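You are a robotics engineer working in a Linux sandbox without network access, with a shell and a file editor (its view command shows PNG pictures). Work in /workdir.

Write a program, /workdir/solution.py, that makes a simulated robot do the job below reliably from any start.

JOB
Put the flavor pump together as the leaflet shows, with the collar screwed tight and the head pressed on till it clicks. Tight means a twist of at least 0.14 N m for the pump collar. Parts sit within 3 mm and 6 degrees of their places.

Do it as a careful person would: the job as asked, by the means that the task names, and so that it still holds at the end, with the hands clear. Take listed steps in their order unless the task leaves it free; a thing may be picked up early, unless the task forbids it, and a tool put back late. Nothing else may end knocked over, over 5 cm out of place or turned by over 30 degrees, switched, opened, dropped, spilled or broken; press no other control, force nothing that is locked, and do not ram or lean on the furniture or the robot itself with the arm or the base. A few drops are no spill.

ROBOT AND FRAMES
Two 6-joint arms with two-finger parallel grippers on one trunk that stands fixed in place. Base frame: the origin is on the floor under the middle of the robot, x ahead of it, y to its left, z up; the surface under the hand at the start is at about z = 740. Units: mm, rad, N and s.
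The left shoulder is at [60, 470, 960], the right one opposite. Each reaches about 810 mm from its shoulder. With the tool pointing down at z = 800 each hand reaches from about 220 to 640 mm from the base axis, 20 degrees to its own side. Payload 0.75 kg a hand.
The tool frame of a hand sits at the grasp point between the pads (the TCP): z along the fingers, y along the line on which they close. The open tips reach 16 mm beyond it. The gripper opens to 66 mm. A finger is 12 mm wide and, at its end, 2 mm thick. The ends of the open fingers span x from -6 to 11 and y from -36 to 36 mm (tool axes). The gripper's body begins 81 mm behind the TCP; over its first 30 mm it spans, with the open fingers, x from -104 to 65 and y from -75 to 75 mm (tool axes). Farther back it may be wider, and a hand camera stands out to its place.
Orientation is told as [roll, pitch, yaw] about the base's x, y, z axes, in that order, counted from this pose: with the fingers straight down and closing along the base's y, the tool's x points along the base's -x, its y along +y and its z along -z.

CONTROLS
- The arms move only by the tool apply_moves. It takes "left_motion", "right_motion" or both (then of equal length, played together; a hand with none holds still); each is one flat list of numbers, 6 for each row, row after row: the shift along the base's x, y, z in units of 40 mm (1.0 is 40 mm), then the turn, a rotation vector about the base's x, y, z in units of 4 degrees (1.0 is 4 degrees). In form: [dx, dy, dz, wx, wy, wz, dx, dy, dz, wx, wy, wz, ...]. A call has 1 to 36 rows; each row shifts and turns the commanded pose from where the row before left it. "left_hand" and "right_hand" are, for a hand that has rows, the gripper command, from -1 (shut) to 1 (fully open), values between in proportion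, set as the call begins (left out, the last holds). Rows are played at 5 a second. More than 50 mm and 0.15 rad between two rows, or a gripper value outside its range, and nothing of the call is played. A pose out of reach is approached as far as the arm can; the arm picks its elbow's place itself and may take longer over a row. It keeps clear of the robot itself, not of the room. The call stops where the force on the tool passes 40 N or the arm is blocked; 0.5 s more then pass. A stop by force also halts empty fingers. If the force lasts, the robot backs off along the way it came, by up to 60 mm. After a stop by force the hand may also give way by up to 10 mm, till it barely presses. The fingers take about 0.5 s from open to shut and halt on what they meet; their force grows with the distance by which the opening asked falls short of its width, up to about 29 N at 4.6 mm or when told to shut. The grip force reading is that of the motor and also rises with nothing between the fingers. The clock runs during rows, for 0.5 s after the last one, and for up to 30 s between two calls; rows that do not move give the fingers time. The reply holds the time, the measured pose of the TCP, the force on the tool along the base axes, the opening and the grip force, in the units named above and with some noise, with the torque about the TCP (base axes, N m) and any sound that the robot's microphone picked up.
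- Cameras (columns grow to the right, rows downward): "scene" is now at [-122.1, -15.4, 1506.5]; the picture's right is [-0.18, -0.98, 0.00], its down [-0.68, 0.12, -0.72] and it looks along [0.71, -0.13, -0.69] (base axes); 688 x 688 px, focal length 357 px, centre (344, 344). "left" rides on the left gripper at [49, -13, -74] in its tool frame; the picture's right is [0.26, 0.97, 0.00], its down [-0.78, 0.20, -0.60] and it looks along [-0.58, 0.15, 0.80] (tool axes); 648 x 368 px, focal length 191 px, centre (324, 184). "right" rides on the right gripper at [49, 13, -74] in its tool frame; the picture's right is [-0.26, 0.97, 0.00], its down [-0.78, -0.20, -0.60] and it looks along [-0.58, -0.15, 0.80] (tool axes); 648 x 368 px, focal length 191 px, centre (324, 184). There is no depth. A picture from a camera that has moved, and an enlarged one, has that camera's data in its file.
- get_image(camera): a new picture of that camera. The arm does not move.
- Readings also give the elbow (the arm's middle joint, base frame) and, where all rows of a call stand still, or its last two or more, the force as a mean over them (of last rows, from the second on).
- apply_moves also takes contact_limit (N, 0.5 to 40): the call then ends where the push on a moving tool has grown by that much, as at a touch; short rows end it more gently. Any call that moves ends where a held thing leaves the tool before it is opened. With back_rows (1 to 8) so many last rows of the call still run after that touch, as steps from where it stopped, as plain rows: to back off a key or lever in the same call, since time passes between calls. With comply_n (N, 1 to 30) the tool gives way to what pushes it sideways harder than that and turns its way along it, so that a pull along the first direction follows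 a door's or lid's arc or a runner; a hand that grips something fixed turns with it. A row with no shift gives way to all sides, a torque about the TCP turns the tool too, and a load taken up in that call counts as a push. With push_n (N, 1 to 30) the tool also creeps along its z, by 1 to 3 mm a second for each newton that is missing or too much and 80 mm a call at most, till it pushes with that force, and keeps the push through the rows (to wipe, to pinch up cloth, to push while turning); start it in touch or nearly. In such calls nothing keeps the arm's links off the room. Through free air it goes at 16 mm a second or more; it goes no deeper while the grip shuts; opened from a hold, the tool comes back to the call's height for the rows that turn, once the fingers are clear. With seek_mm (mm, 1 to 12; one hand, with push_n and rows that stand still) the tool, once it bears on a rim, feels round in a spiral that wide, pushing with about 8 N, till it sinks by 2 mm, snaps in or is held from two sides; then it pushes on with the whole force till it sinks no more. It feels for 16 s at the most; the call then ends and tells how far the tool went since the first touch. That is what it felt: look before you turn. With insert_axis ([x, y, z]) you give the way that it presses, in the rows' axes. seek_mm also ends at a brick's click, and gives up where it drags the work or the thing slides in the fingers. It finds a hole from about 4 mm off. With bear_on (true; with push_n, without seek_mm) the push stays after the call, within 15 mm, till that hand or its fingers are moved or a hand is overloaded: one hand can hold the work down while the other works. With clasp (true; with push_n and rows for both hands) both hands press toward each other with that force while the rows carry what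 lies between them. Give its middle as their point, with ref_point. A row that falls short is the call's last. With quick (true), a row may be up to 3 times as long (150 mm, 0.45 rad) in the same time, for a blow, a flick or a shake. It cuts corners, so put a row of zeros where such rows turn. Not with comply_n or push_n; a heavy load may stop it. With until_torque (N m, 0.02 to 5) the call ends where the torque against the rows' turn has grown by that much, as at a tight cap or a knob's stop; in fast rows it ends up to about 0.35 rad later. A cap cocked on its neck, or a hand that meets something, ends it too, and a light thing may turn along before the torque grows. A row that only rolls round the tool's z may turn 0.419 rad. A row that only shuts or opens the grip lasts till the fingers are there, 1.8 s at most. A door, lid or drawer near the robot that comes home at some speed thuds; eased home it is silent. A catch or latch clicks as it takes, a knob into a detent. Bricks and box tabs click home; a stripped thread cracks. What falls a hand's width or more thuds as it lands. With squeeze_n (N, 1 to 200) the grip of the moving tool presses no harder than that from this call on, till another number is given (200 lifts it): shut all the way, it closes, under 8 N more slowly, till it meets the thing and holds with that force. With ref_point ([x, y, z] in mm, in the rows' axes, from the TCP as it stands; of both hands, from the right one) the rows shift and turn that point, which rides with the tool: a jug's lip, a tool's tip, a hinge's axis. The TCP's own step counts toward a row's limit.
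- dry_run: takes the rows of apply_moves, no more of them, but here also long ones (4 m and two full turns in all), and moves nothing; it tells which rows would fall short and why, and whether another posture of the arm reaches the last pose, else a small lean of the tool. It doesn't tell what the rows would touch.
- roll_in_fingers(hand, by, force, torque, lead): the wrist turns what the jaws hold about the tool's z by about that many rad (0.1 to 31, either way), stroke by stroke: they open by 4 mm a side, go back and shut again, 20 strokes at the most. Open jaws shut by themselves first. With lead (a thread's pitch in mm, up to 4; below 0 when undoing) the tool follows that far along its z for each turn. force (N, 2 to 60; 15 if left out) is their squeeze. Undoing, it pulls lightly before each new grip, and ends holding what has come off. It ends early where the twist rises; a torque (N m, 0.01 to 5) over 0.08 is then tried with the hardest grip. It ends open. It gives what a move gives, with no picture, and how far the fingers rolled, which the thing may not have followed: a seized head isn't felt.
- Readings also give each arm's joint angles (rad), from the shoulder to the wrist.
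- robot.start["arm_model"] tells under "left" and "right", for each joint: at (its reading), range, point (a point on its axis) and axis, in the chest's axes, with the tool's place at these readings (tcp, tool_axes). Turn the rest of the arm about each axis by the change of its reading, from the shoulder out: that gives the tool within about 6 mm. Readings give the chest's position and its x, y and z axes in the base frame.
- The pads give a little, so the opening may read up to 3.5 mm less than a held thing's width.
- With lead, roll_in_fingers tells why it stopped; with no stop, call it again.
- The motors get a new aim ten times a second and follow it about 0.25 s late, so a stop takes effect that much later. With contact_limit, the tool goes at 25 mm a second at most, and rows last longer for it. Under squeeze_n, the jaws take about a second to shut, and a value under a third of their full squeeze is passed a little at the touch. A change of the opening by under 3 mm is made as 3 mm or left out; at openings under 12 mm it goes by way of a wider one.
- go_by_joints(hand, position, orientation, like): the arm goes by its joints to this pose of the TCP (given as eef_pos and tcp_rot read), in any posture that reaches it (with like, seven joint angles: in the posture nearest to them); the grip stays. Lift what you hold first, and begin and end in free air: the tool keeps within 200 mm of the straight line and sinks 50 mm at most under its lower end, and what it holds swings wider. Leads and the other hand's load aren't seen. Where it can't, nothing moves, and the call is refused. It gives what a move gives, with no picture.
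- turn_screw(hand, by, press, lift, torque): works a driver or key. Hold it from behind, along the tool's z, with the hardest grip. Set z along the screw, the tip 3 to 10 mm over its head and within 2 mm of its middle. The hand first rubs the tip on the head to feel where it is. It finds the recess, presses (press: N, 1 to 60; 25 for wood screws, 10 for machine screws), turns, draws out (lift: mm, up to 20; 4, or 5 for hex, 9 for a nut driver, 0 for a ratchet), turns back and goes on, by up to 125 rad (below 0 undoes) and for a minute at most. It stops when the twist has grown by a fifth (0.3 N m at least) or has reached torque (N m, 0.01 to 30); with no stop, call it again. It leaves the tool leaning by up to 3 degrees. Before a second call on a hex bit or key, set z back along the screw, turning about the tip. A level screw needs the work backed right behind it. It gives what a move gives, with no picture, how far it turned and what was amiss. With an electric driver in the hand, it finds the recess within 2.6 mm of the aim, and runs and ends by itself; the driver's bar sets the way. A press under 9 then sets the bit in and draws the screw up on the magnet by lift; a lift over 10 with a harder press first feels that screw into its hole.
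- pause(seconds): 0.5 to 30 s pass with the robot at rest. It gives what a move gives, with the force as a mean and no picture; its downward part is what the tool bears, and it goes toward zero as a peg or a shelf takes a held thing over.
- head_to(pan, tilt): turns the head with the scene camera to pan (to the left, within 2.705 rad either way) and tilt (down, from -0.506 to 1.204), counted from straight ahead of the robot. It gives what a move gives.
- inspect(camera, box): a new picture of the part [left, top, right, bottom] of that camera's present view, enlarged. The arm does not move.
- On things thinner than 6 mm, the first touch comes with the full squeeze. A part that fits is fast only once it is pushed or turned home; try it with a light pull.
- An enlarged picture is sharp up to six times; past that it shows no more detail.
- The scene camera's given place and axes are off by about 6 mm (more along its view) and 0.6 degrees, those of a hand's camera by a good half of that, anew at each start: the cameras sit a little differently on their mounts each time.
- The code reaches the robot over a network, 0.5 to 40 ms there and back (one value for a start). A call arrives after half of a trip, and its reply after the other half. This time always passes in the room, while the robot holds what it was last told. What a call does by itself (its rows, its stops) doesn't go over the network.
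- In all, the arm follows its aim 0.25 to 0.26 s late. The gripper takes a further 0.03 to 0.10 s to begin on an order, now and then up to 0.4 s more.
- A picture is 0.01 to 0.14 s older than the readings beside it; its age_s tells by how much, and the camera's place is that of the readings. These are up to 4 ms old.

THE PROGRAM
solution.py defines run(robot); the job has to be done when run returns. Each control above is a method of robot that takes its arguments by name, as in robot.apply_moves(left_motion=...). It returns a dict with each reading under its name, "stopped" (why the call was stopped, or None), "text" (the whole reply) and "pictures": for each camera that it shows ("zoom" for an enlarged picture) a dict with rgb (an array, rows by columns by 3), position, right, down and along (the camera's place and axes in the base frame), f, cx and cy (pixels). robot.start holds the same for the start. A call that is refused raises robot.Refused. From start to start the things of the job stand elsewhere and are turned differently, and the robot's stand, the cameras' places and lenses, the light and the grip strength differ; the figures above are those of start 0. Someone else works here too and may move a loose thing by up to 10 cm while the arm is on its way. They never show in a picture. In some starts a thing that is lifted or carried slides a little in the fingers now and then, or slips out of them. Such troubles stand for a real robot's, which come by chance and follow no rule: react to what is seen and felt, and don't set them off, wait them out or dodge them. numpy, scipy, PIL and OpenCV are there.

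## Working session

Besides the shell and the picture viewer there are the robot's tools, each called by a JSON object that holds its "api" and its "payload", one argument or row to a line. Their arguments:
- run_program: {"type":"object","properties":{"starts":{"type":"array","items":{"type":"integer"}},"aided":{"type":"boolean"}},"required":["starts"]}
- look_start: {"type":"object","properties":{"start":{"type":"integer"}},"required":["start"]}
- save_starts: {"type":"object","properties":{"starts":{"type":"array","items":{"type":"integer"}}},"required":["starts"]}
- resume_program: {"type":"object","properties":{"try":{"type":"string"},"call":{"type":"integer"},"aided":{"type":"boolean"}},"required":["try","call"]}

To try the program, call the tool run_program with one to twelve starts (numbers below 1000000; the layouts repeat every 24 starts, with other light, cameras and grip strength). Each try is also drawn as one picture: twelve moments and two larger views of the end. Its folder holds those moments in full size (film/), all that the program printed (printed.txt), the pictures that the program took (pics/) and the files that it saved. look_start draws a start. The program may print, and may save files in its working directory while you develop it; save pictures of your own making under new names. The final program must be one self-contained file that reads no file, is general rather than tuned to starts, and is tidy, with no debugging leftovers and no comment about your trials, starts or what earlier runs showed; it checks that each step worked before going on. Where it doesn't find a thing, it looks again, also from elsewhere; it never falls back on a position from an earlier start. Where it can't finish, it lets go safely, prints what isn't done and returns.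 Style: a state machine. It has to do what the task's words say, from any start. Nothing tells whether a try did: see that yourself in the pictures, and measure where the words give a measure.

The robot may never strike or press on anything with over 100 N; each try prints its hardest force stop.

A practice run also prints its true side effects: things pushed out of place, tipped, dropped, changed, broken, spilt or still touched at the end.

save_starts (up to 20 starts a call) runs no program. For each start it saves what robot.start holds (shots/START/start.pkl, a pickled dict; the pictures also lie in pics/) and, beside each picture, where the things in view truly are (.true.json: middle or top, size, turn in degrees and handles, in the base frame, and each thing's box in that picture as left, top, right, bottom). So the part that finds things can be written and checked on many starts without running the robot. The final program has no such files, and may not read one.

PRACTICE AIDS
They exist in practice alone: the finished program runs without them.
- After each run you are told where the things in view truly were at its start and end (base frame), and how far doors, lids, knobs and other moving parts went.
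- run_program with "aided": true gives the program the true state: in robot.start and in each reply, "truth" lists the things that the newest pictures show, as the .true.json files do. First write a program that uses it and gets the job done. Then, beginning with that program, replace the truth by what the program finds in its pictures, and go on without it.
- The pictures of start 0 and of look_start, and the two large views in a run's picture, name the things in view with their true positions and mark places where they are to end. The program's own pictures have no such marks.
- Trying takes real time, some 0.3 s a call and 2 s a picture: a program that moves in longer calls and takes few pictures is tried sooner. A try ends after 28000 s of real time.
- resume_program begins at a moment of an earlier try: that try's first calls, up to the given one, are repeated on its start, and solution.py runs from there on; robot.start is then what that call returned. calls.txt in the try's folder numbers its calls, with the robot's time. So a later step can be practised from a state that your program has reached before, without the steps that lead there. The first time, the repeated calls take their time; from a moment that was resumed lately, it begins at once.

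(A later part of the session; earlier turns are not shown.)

{"api": "run_program", "payload": {
  "starts": [48,49,50,52,55,57],
  "aided": true
}}

```text
start 48: the program ran to its end; ended at 694 s after 431 calls; force stops 0; side effects: none; picture: runs/027_start48/film.png
truly, at the start (base frame, mm): pump stand middle [537.0, 1.0, 755.0], turned -89.0 degrees; square pump jar middle [621.0, 121.0, 792.0], turned -82.0 degrees; pump barrel middle [565.0, -218.0, 801.0], turned -62.0 degrees; valve ball middle [631.0, -342.0, 776.0], turned -62.0 degrees; return spring middle [589.0, -262.0, 781.0], turned -62.0 degrees; pump plunger middle [610.0, -302.0, 800.0], turned -62.0 degrees; dose ring middle [406.0, -75.0, 747.0], turned -78.0 degrees; dosing cup middle [458.0, 155.0, 766.0], turned -104.0 degrees; pump collar middle [538.0, 179.0, 757.0], turned -117.0 degrees; pump head middle [383.0, -293.0, 754.0], turned -10.0 degrees; drying block middle [598.0, -280.0, 757.0], turned -62.0 degrees
truly, at the end (base frame, mm): pump stand middle [537.0, 1.0, 755.0], turned -89.0 degrees; square pump jar middle [554.0, 171.0, 795.0], turned -103.0 degrees; pump barrel middle [634.0, -186.0, 801.0], turned -103.0 degrees; return spring middle [637.0, -235.0, 781.0], turned -88.0 degrees; pump plunger middle [684.0, -114.0, 747.0], turned 27.0 degrees; dose ring middle [441.0, -81.0, 747.0], turned 97.0 degrees; dosing cup middle [432.0, 175.0, 761.0], turned -138.0 degrees; pump collar middle [499.0, 207.0, 757.0], turned -109.0 degrees; pump head middle [401.0, -318.0, 754.0], turned -11.0 degrees; hub cap middle [468.0, 445.0, 748.0], turned -90.0 degrees; wing nut middle [463.0, 515.0, 750.0], turned -20.0 degrees; crank grip middle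 [543.0, 460.0, 760.0], turned -90.0 degrees; wing nut middle [463.0, 590.0, 750.0], turned -70.0 degrees; churn crank middle [545.0, 562.0, 754.0], turned -85.0 degrees; churn bridge middle [628.0, 515.0, 746.0], turned -93.0 degrees; drying block middle [637.0, -255.0, 757.0], turned -88.0 degrees

start 49: the program ran to its end; ended at 706 s after 452 calls; force stops 0; side effects: none; picture: runs/027_start49/film.png
truly, at the start (base frame, mm): pump stand middle [500.0, -46.0, 755.0], turned -112.0 degrees; square pump jar middle [580.0, 109.0, 792.0], turned -79.0 degrees; pump barrel middle [572.0, -201.0, 801.0], turned -59.0 degrees; return spring middle [598.0, -244.0, 781.0], turned -59.0 degrees; pump plunger middle [621.0, -282.0, 800.0], turned -59.0 degrees; dose ring middle [347.0, -132.0, 747.0], turned -117.0 degrees; dosing cup middle [490.0, 106.0, 766.0], turned -90.0 degrees; pump collar middle [547.0, 199.0, 757.0], turned -126.0 degrees; pump head middle [419.0, -275.0, 754.0], turned 6.0 degrees; drying block middle [608.0, -261.0, 757.0], turned -59.0 degrees
truly, at the end (base frame, mm): pump stand middle [500.0, -46.0, 755.0], turned -112.0 degrees; square pump jar middle [501.0, 136.0, 768.0], turned -127.0 degrees; pump barrel middle [442.0, -276.0, 754.0], turned -145.0 degrees; return spring middle [434.0, -164.0, 759.0], turned -130.0 degrees; pump plunger middle [670.0, -139.0, 747.0], turned -60.0 degrees; dose ring middle [413.0, -170.0, 747.0], turned 123.0 degrees; dosing cup middle [470.0, 86.0, 766.0], turned -72.0 degrees; pump collar middle [559.0, 247.0, 757.0], turned -143.0 degrees; pump head middle [420.0, -230.0, 751.0], turned -64.0 degrees; hub cap middle [468.0, 445.0, 748.0], turned -90.0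 degrees; wing nut middle [463.0, 515.0, 750.0], turned -20.0 degrees; crank grip middle [543.0, 460.0, 760.0], turned -90.0 degrees; wing nut middle [463.0, 590.0, 750.0], turned -70.0 degrees; churn crank middle [545.0, 562.0, 754.0], turned -85.0 degrees; drying block middle [609.0, -261.0, 757.0], turned -59.0 degrees; churn bridge middle [628.0, 515.0, 746.0], turned -93.0 degrees

start 50: the program ran to its end; ended at 745 s after 480 calls; force stops 0; side effects: none; picture: runs/027_start50/film.png
truly, at the start (base frame, mm): pump stand middle [526.0, -78.0, 755.0], turned -77.0 degrees; square pump jar middle [647.0, 117.0, 792.0], turned -85.0 degrees; pump barrel middle [608.0, -201.0, 801.0], turned -93.0 degrees; return spring middle [605.0, -251.0, 781.0], turned -93.0 degrees; pump plunger middle [602.0, -296.0, 800.0], turned -93.0 degrees; dose ring middle [366.0, -107.0, 747.0], turned -75.0 degrees; dosing cup middle [393.0, 69.0, 766.0], turned -63.0 degrees; pump collar middle [471.0, 122.0, 757.0], turned -104.0 degrees; pump head middle [481.0, -354.0, 754.0], turned -4.0 degrees; drying block middle [604.0, -271.0, 757.0], turned -93.0 degrees
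truly, at the end (base frame, mm): pump stand middle [526.0, -78.0, 755.0], turned -77.0 degrees; square pump jar middle [529.0, 186.0, 777.0], turned -145.0 degrees; pump barrel middle [598.0, -150.0, 795.0], turned -83.0 degrees; return spring middle [459.0, -250.0, 749.0], turned 116.0 degrees; pump plunger middle [723.0, -246.0, 747.0], turned 2.0 degrees; dose ring middle [372.0, -77.0, 750.0], turned -41.0 degrees; dosing cup middle [362.0, 25.0, 766.0], turned -64.0 degrees; pump collar middle [455.0, 110.0, 757.0], turned -108.0 degrees; pump head middle [484.0, -303.0, 754.0], turned -61.0 degrees; hub cap middle [468.0, 445.0, 748.0], turned -90.0 degrees; wing nut middle [463.0, 515.0, 750.0], turned -20.0 degrees; crank grip middle [543.0, 460.0, 760.0], turned -90.0 degrees; wing nut middle [463.0, 590.0, 750.0], turned -70.0 degrees; churn crank middle [545.0, 562.0, 754.0], turned -85.0 degrees; drying block middle [603.0, -271.0, 757.0], turned -93.0 degrees; churn bridge middle [628.0, 515.0, 746.0], turned -93.0 degrees

start 52: the program ran to its end; ended at 753 s after 478 calls; force stops 0; side effects: none; picture: runs/027_start52/film.png
truly, at the start (base frame, mm): pump stand middle [505.0, -16.0, 755.0], turned -60.0 degrees; square pump jar middle [624.0, 133.0, 792.0], turned -64.0 degrees; pump barrel middle [618.0, -237.0, 801.0], turned -109.0 degrees; return spring middle [602.0, -284.0, 781.0], turned -109.0 degrees; pump plunger middle [587.0, -326.0, 800.0], turned -109.0 degrees; dose ring middle [565.0, -156.0, 747.0], turned -115.0 degrees; dosing cup middle [434.0, 163.0, 766.0], turned -111.0 degrees; pump collar middle [495.0, 251.0, 757.0], turned -74.0 degrees; pump head middle [352.0, -268.0, 754.0], turned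 -5.0 degrees; drying block middle [595.0, -303.0, 757.0], turned -109.0 degrees; hub cap middle [468.0, 445.0, 748.0], turned -90.0 degrees
truly, at the end (base frame, mm): pump stand middle [505.0, -16.0, 755.0], turned -60.0 degrees; square pump jar middle [533.0, 153.0, 777.0], turned -108.0 degrees; pump barrel middle [635.0, -109.0, 754.0], turned -6.0 degrees; return spring middle [600.0, -261.0, 793.0], turned -104.0 degrees; pump plunger middle [589.0, -176.0, 747.0], turned 10.0 degrees; dose ring middle [560.0, -124.0, 747.0], turned -168.0 degrees; dosing cup middle [373.0, 167.0, 761.0], turned -98.0 degrees; pump collar middle [500.0, 251.0, 757.0], turned -69.0 degrees; pump head middle [403.0, -276.0, 754.0], turned -10.0 degrees; hub cap middle [468.0, 445.0, 748.0], turned -90.0 degrees; wing nut middle [463.0, 515.0, 750.0], turned -20.0 degrees; crank grip middle [543.0, 460.0, 760.0], turned -90.0 degrees; wing nut middle [463.0, 590.0, 750.0], turned -70.0 degrees; drying block middle [595.0, -302.0, 757.0], turned -109.0 degrees; churn crank middle [545.0, 562.0, 754.0], turned -85.0 degrees; churn bridge middle [628.0, 515.0, 746.0], turned -93.0 degrees

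start 55: the program ran to its end; ended at 725 s after 454 calls; force stops 0; side effects: none; picture: runs/027_start55/film.png
truly, at the start (base frame, mm): pump stand middle [496.0, -33.0, 755.0], turned -96.0 degrees; square pump jar middle [563.0, 93.0, 792.0], turned -94.0 degrees; pump barrel middle [566.0, -229.0, 801.0], turned -71.0 degrees; return spring middle [582.0, -276.0, 781.0], turned -71.0 degrees; pump plunger middle [597.0, -319.0, 800.0], turned -71.0 degrees; dose ring middle [458.0, -163.0, 747.0], turned -130.0 degrees; dosing cup middle [386.0, 80.0, 766.0], turned -83.0 degrees; pump collar middle [474.0, 91.0, 757.0], turned -90.0 degrees; pump head middle [365.0, -308.0, 754.0], turned -22.0 degrees; drying block middle [589.0, -295.0, 757.0], turned -71.0 degrees
truly, at the end (base frame, mm):

start 57: the program ran to its end; ended at 702 s after 441 calls; force stops 0; side effects: none; picture: runs/027_start57/film.png
truly, at the start (base frame, mm): pump stand middle [569.0, -59.0, 755.0], turned -82.0 degrees; square pump jar middle [477.0, 62.0, 792.0], turned -99.0 degrees; pump barrel middle [563.0, -200.0, 801.0], turned -81.0 degrees; return spring middle [570.0, -249.0, 781.0], turned -81.0 degrees; pump plunger middle [577.0, -294.0, 800.0], turned -81.0 degrees; dose ring middle [468.0, -156.0, 747.0], turned -127.0 degrees; dosing cup middle [381.0, 34.0, 766.0], turned -68.0 degrees; pump collar middle [573.0, 93.0, 757.0], turned -125.0 degrees; pump head middle [491.0, -357.0, 754.0], turned 5.0 degrees; drying block middle [573.0, -269.0, 757.0], turned -81.0 degrees; hub cap middle [468.0, 445.0, 748.0], turned -90.0 degrees
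truly, at the end (base frame, mm): pump stand middle [569.0, -60.0, 755.0], turned -82.0 degrees; square pump jar middle [430.0, -30.0, 768.0], turned 68.0 degrees; pump barrel middle [643.0, -148.0, 754.0], turned -79.0 degrees; return spring middle [486.0, -213.0, 749.0], turned 134.0 degrees; pump plunger middle [578.0, -298.0, 800.0], turned -81.0 degrees; dose ring middle [460.0, -177.0, 747.0], turned -164.0 degrees; dosing cup middle [351.0, 48.0, 766.0], turned -108.0 degrees; pump collar middle [508.0, 99.0, 757.0], turned -118.0 degrees; pump head middle [383.0, -349.0, 754.0], turned -125.0 degrees; hub cap middle [468.0, 445.0, 748.0], turned -90.0 degrees; wing nut middle [463.0, 515.0, 750.0], turned -20.0 degrees; crank grip middle [543.0, 460.0, 760.0], turned -90.0 degrees; wing nut middle [463.0, 590.0, 750.0], turned -70.0 degrees; drying block middle [573.0, -273.0, 757.0], turned -80.0 degrees; churn crank middle [545.0, 562.0, 754.0], turned -85.0 degrees; churn bridge middle [628.0, 515.0, 746.0], turned -93.0 degrees
```

```bash
cd /workdir; wc -l dev/*.py
```

```text
   234 dev/arm.py
    58 dev/arm0.py
    11 dev/build.py
   356 dev/cell.py
    67 dev/dbg.py
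     5 dev/ed.py
   114 dev/eyes.py
    43 dev/fitstand.py
     9 dev/head.py
   320 dev/job.py
   113 dev/kin.py
    31 dev/mini.py
    59 dev/mock.py
    17 dev/mont.py
    28 dev/plans.py
     7 dev/plays.py
    18 dev/plot.py
    73 dev/scan.py
    30 dev/shapes.py
     9 dev/t_bore.py
    14 dev/t_cal.py
    21 dev/t_col.py
    19 dev/t_hand.py
    18 dev/t_hand2.py
    14 dev/t_peer.py
    22 dev/t_scan.py
    24 dev/util.py
   312 dev/vis.py
   254 dev/world.py
    26 dev/x10.py
    18 dev/x11.py
    29 dev/x12.py
    48 dev/x13.py
    30 dev/x14.py
    18 dev/x15.py
    15 dev/x16.py
    35 dev/x17.py
    29 dev/x18.py
    14 dev/x19.py
    29 dev/xc.py
    82 dev/xdev.py
    39 dev/xdrop.py
   101 dev/xlog.py
  2813 total
```

```bash
cd /workdir/dev; cat job.py
```

```text
class State(Enum):
    CALIBRATE = auto()
    SURVEY = auto()
    PICK = auto()
    SET_DOWN = auto()
    INSERT = auto()
    PRESS = auto()
    CHECK = auto()
    SCREW = auto()
    RECOVER = auto()
    FINISH = auto()
    GIVE_UP = auto()
    END = auto()


class Step:
    """One picture of the leaflet: a part goes down over or into a mouth and ends at seat, in the stand's frame.

    mouth: its height on the target. tip: the height on the part that meets it first, and sight: how far above the
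    mouth that is for the last look. The part is taken down by depth at most and may be let go from enough on.
    """

    def __init__(self, words, part, seat, target, mouth, depth, enough, tip=0.0, sight=5.0):
        self.words, self.part, self.seat, self.target = words, part, np.array(seat), target
        self.spot = np.append(self.seat[:2] * (target.shape is STAND), mouth)
        self.depth, self.enough, self.tip, self.sight = depth, enough, tip, sight


HOVER = 22
ASIDES = ((0, 0), (0, 0), (1.2, 0), (-1.2, 0), (0, 1.2), (0, -1.2))
THREAD_GRIP = Grip(18, 45, 4)
THREAD_LENGTH, THREAD_PITCH = 7.0, 3.5
TIGHT = 0.25
HARDEST_PRESS = 34
MOST_SETBACKS, MOST_STATES = 7, 200


class Job:
    """The state machine: each state is a method that returns the next state, or raises a Setback."""

    def __init__(self, robot):
        cell = self.cell = Cell(robot)
        self.steps = [
            Step("jar into the square pocket", cell.jar, (0, 42.5, 8), cell.stand, 30, 25, 12),
            Step("barrel into the jar", cell.barrel, (0, 42.5, 19.5), cell.jar, 105, 63, 11, tip=34),
            Step("ball into the barrel", cell.ball, (0, 42.5, 57), cell.barrel, 110, 1, -2),
            Step("spring into the barrel", cell.spring, (0, 42.5, 71), cell.barrel, 110, 16, 7),
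            Step("plunger into the barrel", cell.plunger, (0, 42.5, 109), cell.barrel, 110, 30, 12),
            Step("collar screwed on", cell.collar, (0, 42.5, 99), cell.plunger, 74, 55, 40, tip=31, sight=36),
            Step("dose ring onto the stem", cell.ring, (0, 42.5, 133), cell.plunger, 74, 52, 15),
            Step("cup into the round pocket", cell.cup, (0, -34.7, 20), cell.stand, 30, 14, 6),
            Step("head pressed on", cell.head, (0, 42.5, 169.5), cell.plunger, 74, 20, 2)]
        self.calibrated = self.tight = self.clicked = False
        self.setbacks = 0
        self.spot = None

    def run(self, state=State.CALIBRATE):
        for count in range(MOST_STATES + 1):
            if state is State.END:
                break
            ENTER(self, state)
            try:
                state = getattr(self, state.name.lower())() if count < MOST_STATES else self.give_up()
            except (Setback, self.cell.link.robot.Refused) as setback:
                print(f"Setback: {setback}")
                self.setbacks += 1
                state = State.RECOVER if self.setbacks <= MOST_SETBACKS else State.GIVE_UP

    @property
    def step(self):
        return self.steps[0]

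    def mouth(self, up=0.0):
        """The upright frame of the step's mouth, turned like the stand."""
        step = self.step
        return pose(apply(step.target.pose, step.spot) + UP * up, about(2, yaw_of(self.cell.stand.pose)))

    def tool_at(self, up, aside=(0, 0)):
        """The tool's pose that holds the part's tip that far above the mouth."""
        return shifted(self.mouth(up - self.step.tip), [*aside, 0]) @ inv(self.step.part.pose)

    def calibrate(self):
        if self.cell.survey([self.cell.stand], [self.cell.stand]):
            raise Setback("the stand is nowhere to be seen")
        self.cell.calibrate()
        self.calibrated = True
        return State.SURVEY

    def survey(self):
        cell, part = self.cell, self.step.part
        loose = [thing for thing in cell.things if thing.base is None and thing.holder is None]
        missing = cell.survey(loose, [cell.stand, part, part.base])
        for thing in missing:
            if thing is not part:
                raise Setback(f"the {thing.name} is nowhere to be seen")
        if part.holder is not None:
            return State.INSERT
        return State.CHECK if missing or part.base is self.step.target else State.PICK

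    def pick(self):
        cell, step = self.cell, self.step
        goal = self.mouth(-step.tip - step.depth)
        plan = Planner(cell.arms, step.part, cell.obstacles(step.part)).first_leg(goal, step.depth + step.tip + 10)
        SAY("  plan", plan.arm.side, plan.cost, lean_of(step.part.pose @ plan.take), "" if plan.goal is goal else plan.goal[:3, 2:].T.ravel())
        cell.rest(cell.other(plan.arm))
        on_stem = step.part.base is cell.plunger and step.part is cell.head
        cell.take(step.part, plan)
        if on_stem:
            return State.PRESS
        plan.arm.slide(cell.lifted(plan.arm, shifted(plan.arm.tool(), UP * 40), 10))
        self.spot = None if plan.goal is goal else plan.goal
        return State.INSERT if self.spot is None else State.SET_DOWN

    def set_down(self):
        """Puts the held part on the table, to be taken anew."""
        cell, part = self.cell, self.step.part
        arm, spots = part.holder, free_spots(part, cell.obstacles(), True) if self.spot is None else [self.spot]
        self.spot = None
        spot = min(spots, key=lambda s: cell.suit(part, s) + 10 * (not stands(s)), default=None)
        if spot is None or not np.isfinite(cell.suit(part, spot)):
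            raise Setback(f"there is no place to put the {part.name} down")
        cell.travel(arm, cell.lifted(arm, shifted(spot, UP * 30) @ inv(part.pose), 12))
        doubt, guesses = cell.in_hand(part, wide=True)
        place, shares = cell.refine([cell.shoot(arm, part.skin(), 1.5)], {part: doubt}, arm, guesses)[part]
        if shares[0] > part.likeness:
            part.pose = place
        middle = apply(part.pose, part.shape.middle)
        arm.slide(shifted(spot, UP * 15) @ inv(part.pose), contact_limit=12)
        arm.settle(shifted(spot, UP * 10) @ inv(part.pose), middle, 2, 3)
        arm.sink(shifted(spot, UP * -10) @ inv(part.pose), middle, force=3.5)
        cell.let_go(arm, part.grip.opening)
        part.pose = shifted(spot, (part.pose - spot)[:3, 3] * [1, 1, 0])
        return State.SURVEY

    def align(self, arms, wide):
        """Finds the held part and the target together, from the given hands."""
        cell, step = self.cell, self.step
        part, target = step.part, step.target
        reach = 32 if wide else 20
        ends = np.vstack([apply(self.mouth(), np.array(box((-reach, reach), (-reach, reach), (-22, 0)))),
                          apply(part.place(), np.array(box((-14, 14), (-14, 14), (0, 20 + step.tip * (part is cell.barrel)))))])
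        target.pivot = pose(step.spot)
        doubt, guesses = cell.in_hand(part, wide)
        spreads = {part: doubt, target: [4, 4, 3, 0.01, 0.01, 0.04] if wide else [1.8, 1.8, 1.5, 0.01, 0.01, 0.005]}
        found = cell.refine([cell.shoot(arm, ends, 1.1) for arm in arms], spreads, part.holder, guesses)
        for thing, (_, shares) in found.items():
            if thing is not cell.ball and not np.nan_to_num(shares).max() > thing.likeness:
                raise Setback(f"the {thing.name} isn't where it should be")
        part.pose = found[part][0]
        cell.note(target, found[target][0])

    def insert(self):
        cell, step = self.cell, self.step
        part, arm = step.part, step.part.holder
        if not np.isfinite(cell.suit(part, self.mouth(-step.tip - step.depth))):
            return State.SET_DOWN
        cell.travel(arm, self.tool_at(step.tip + HOVER))
        eyes = [arm]
        if cell.watch(cell.other(arm), self.mouth()[:3, 3], self.tool_at(0)):
            eyes.append(cell.other(arm))
        self.align(eyes, wide=True)
        for aside in ASIDES:
            arm.slide(self.tool_at(step.sight + 3), contact_limit=12)
            arm.settle(self.tool_at(step.sight), apply(part.pose, UP * step.tip), 0.8, 2.0)
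            self.align(eyes, wide=False)
            tip = apply(part.pose, UP * step.tip)
            if step.sight > 10:
                arm.slide(self.tool_at(6), contact_limit=12)
            arm.settle(self.tool_at(4, aside), tip, 0.5, 2.0)
            depth = step.depth - arm.sink(self.tool_at(-step.depth, aside), tip, steer=8)
            SAY("  sunk", depth, arm.miss(self.tool_at(0), tip)[:2], arm.push(), arm.gap())
            if depth > step.enough and cell.holds(part):
                break
            arm.slide(shifted(arm.tool(), UP * (depth + step.sight + 3)))
        else:
            raise Setback(f"the {part.name} doesn't go in")
        if part is cell.head:
            return State.PRESS
        cell.let_go(arm, min(part.grip.opening + 2, 66))
        part.base = step.target
        return State.CHECK

    def press(self):
        """Turns the head on the stem till its spout points to the cup, and presses it on."""
        cell, head = self.cell, self.cell.head
        arm, foot = head.holder, head.pose[:3, 3]
        level = self.tool_at(arm.miss(self.tool_at(0), foot)[2] * -1)
        if np.abs(arm.miss(level, foot)[3:]).max() > 0.04:
            arm.slide(level)
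        if not self.clicked:
            self.clicked = arm.bear_down(self.tool_at(-self.step.depth - 5), foot, HARDEST_PRESS)
        SAY("  pressed", self.clicked, arm.miss(self.tool_at(0), foot)[:3], arm.push())
        arm.relax()
        cell.let_go(arm, 55)
        head.base = self.step.target
        return State.CHECK

    def seating(self, seat):
        """Looks at the step's part from both hands: its pose in the room, or None if it isn't at about its seat."""
        cell, part, stand = self.cell, self.step.part, self.cell.stand
        middle = apply(stand.pose @ seat, part.shape.middle)
        eyes = [arm for arm in cell.arms if cell.watch(arm, middle, cell.other(arm).tool())] or cell.arms
        part.pose = stand.pose @ seat
        points = np.vstack([part.skin(), apply(stand.pose, np.array(box((-55, 55), (-20, 85), (30,))))])
        part.pivot, stand.pivot = pose(part.shape.middle), pose([0, 42.5, 30])
        spreads = {part: [2.5, 2.5, 6, 0.03, 0.03, 0.08 if part is cell.head else 0.015], stand: [3, 3, 1.5, 0.005, 0.005, 0.04]}
        found = cell.refine([cell.shoot(arm, points) for arm in eyes], spreads, eyes[0])
        if not np.nan_to_num(found[stand][1]).max() > stand.likeness:
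            raise Setback("the stand isn't where it was")
        cell.note(stand, upright(found[stand][0]))
        return stand.pose @ inv(found[stand][0]) @ found[part][0] if np.nanmean(found[part][1]) > part.likeness else None

    def check(self):
        """Sees whether the step's part sits in its place, and goes on to the next step if it does."""
        cell, step = self.cell, self.step
        part, loose = step.part, step.part is cell.collar and not self.tight
        seat = pose(step.seat + UP * THREAD_LENGTH * loose)
        if part in (cell.ball, cell.spring):
            part.pose = cell.stand.pose @ seat if cell.in_barrel(part) else None
        else:
            part.pose = self.seating(seat)
        part.base = None if part.pose is None else step.target
        if part.pose is None:
            raise Setback(f"the {part.name} isn't in its place")
        off = between(seat, inv(cell.stand.pose) @ part.pose)
        off[5] = wrap(off[5], part.symmetry) if part.symmetry else 0
        SAY("  seated", off[:3], np.degrees(off[3:]))
        sits = np.hypot(*off[:2]) < 5 and off[2] < 3 and np.abs(off[3:]).max() < 0.085
        if not sits or part is cell.head and not self.clicked and self.setbacks < 2:
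            print(f"Setback: the {part.name} doesn't sit right")
            self.setbacks += 1
            if self.setbacks > MOST_SETBACKS:
                return State.GIVE_UP
            if part is not cell.collar or loose:
                return State.PICK
            self.tight, loose = False, True
        part.pose = upright(part.pose)
        if loose:
            return State.SCREW
        self.steps.pop(0)
        self.setbacks = 0
        return State.SURVEY if self.steps else State.FINISH

    def screw(self):
        """Turns the collar by swinging the hand round it, stroke by stroke, till it resists."""
        cell, collar, grip = self.cell, self.cell.collar, THREAD_GRIP
        arm, tilt, (first, last) = plan_swing(cell.arms, collar, grip, cell.obstacles(collar, cell.plunger, cell.barrel))

        def tool(spin, down=0.0):
            return shifted(collar.pose @ grip.tool(spin, tilt), -UP * down)

        def swing(start, end, down, speed):
            path = [arm.solve(tool(spin, down)) for spin in np.linspace(start, end, int(abs(end - start) / 0.05) + 2)[1:]]
            if any(q is None for q in path) or not arm.follow(path, speed):
                raise Setback("the hand was stopped at the collar")

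        cell.rest(cell.other(arm))
        middle = (first + last) / 2
        cell.approach(collar, arm, grip.tool(middle, tilt))
        arm.slide(tool(middle), contact_limit=12)
        swing(middle, first, 0, 0.7)
        marks = np.linspace(first, last, int((first - last) / 0.1) + 2)
        twists, turned = [], 0.0
        while not self.tight:
            if turned > 2 * np.pi * (THREAD_LENGTH / THREAD_PITCH + 1.2):
                raise Setback("the collar doesn't get tight")
            if len(twists) % 3 == 2:
                cell.study(collar, arm, 1.5)
            arm.settle(tool(first), grip.point, 1.0, 2.5, 8)
            if abs(arm.grip(0, squeeze_n=grip.squeeze) - grip.width) > 4.5:
                raise Setback("the fingers missed the collar")
            idle, stroke = np.median(twists, axis=0) if twists else np.full(len(marks) - 1, 0.07), []
            for start, end, usual in zip(marks, marks[1:], idle):
                swing(start, end, 2.5, 0.9)
                stroke.append(arm.reading("torque")[2])
                self.tight = stroke[-1] - usual > TIGHT
                if self.tight:
                    break
            STROKES.append((np.degrees(turned), *stroke, *arm.miss(tool(end), grip.point)[:3], collar.pose[2, 3]))
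            arm.grip(58)
            twists.append(stroke)
            turned += first - end
            collar.pose = shifted(collar.pose, -UP * THREAD_PITCH * (first - end) / (2 * np.pi))
            swing(end, middle if self.tight else first, 0, 1.2)
        SAY("  screwed", np.degrees(turned), len(twists), np.concatenate(twists)[-6:])
        cell.let_go(arm, 66)
        return State.CHECK

    def recover(self):
        """Frees the hands and notes a part that is lost."""
        cell = self.cell
        for arm in cell.arms:
            arm.anchor()
            part = cell.load(arm)
            if part and not cell.holds(part):
                part.pose = part.holder = None
            if cell.load(arm) is None and arm.gap() < 60:
                arm.grip(min(arm.gap() + 16, 66))
            if cell.room(arm, arm.tool()) < 30:
                arm.slide(cell.lifted(arm, shifted(arm.tool(), UP * 30), 15))
        return State.SURVEY if self.calibrated else State.CALIBRATE

    def finish(self):
        self.cell.rest(*self.cell.arms)
        print("The pump is put together.")
        return State.END

    def give_up(self):
        """Puts down what is held, if that can be done, and says what is left."""
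        cell = self.cell
        holding = any(cell.load(arm) for arm in cell.arms)
        for action in [self.recover] + [self.set_down] * holding + [lambda arm=arm: cell.rest(arm) for arm in cell.arms]:
            with suppress(Setback, cell.link.robot.Refused):
                action()
        print("Not done: " + "; ".join(step.words for step in self.steps))
        return State.END


def run(robot):
    Job(robot).run()
```

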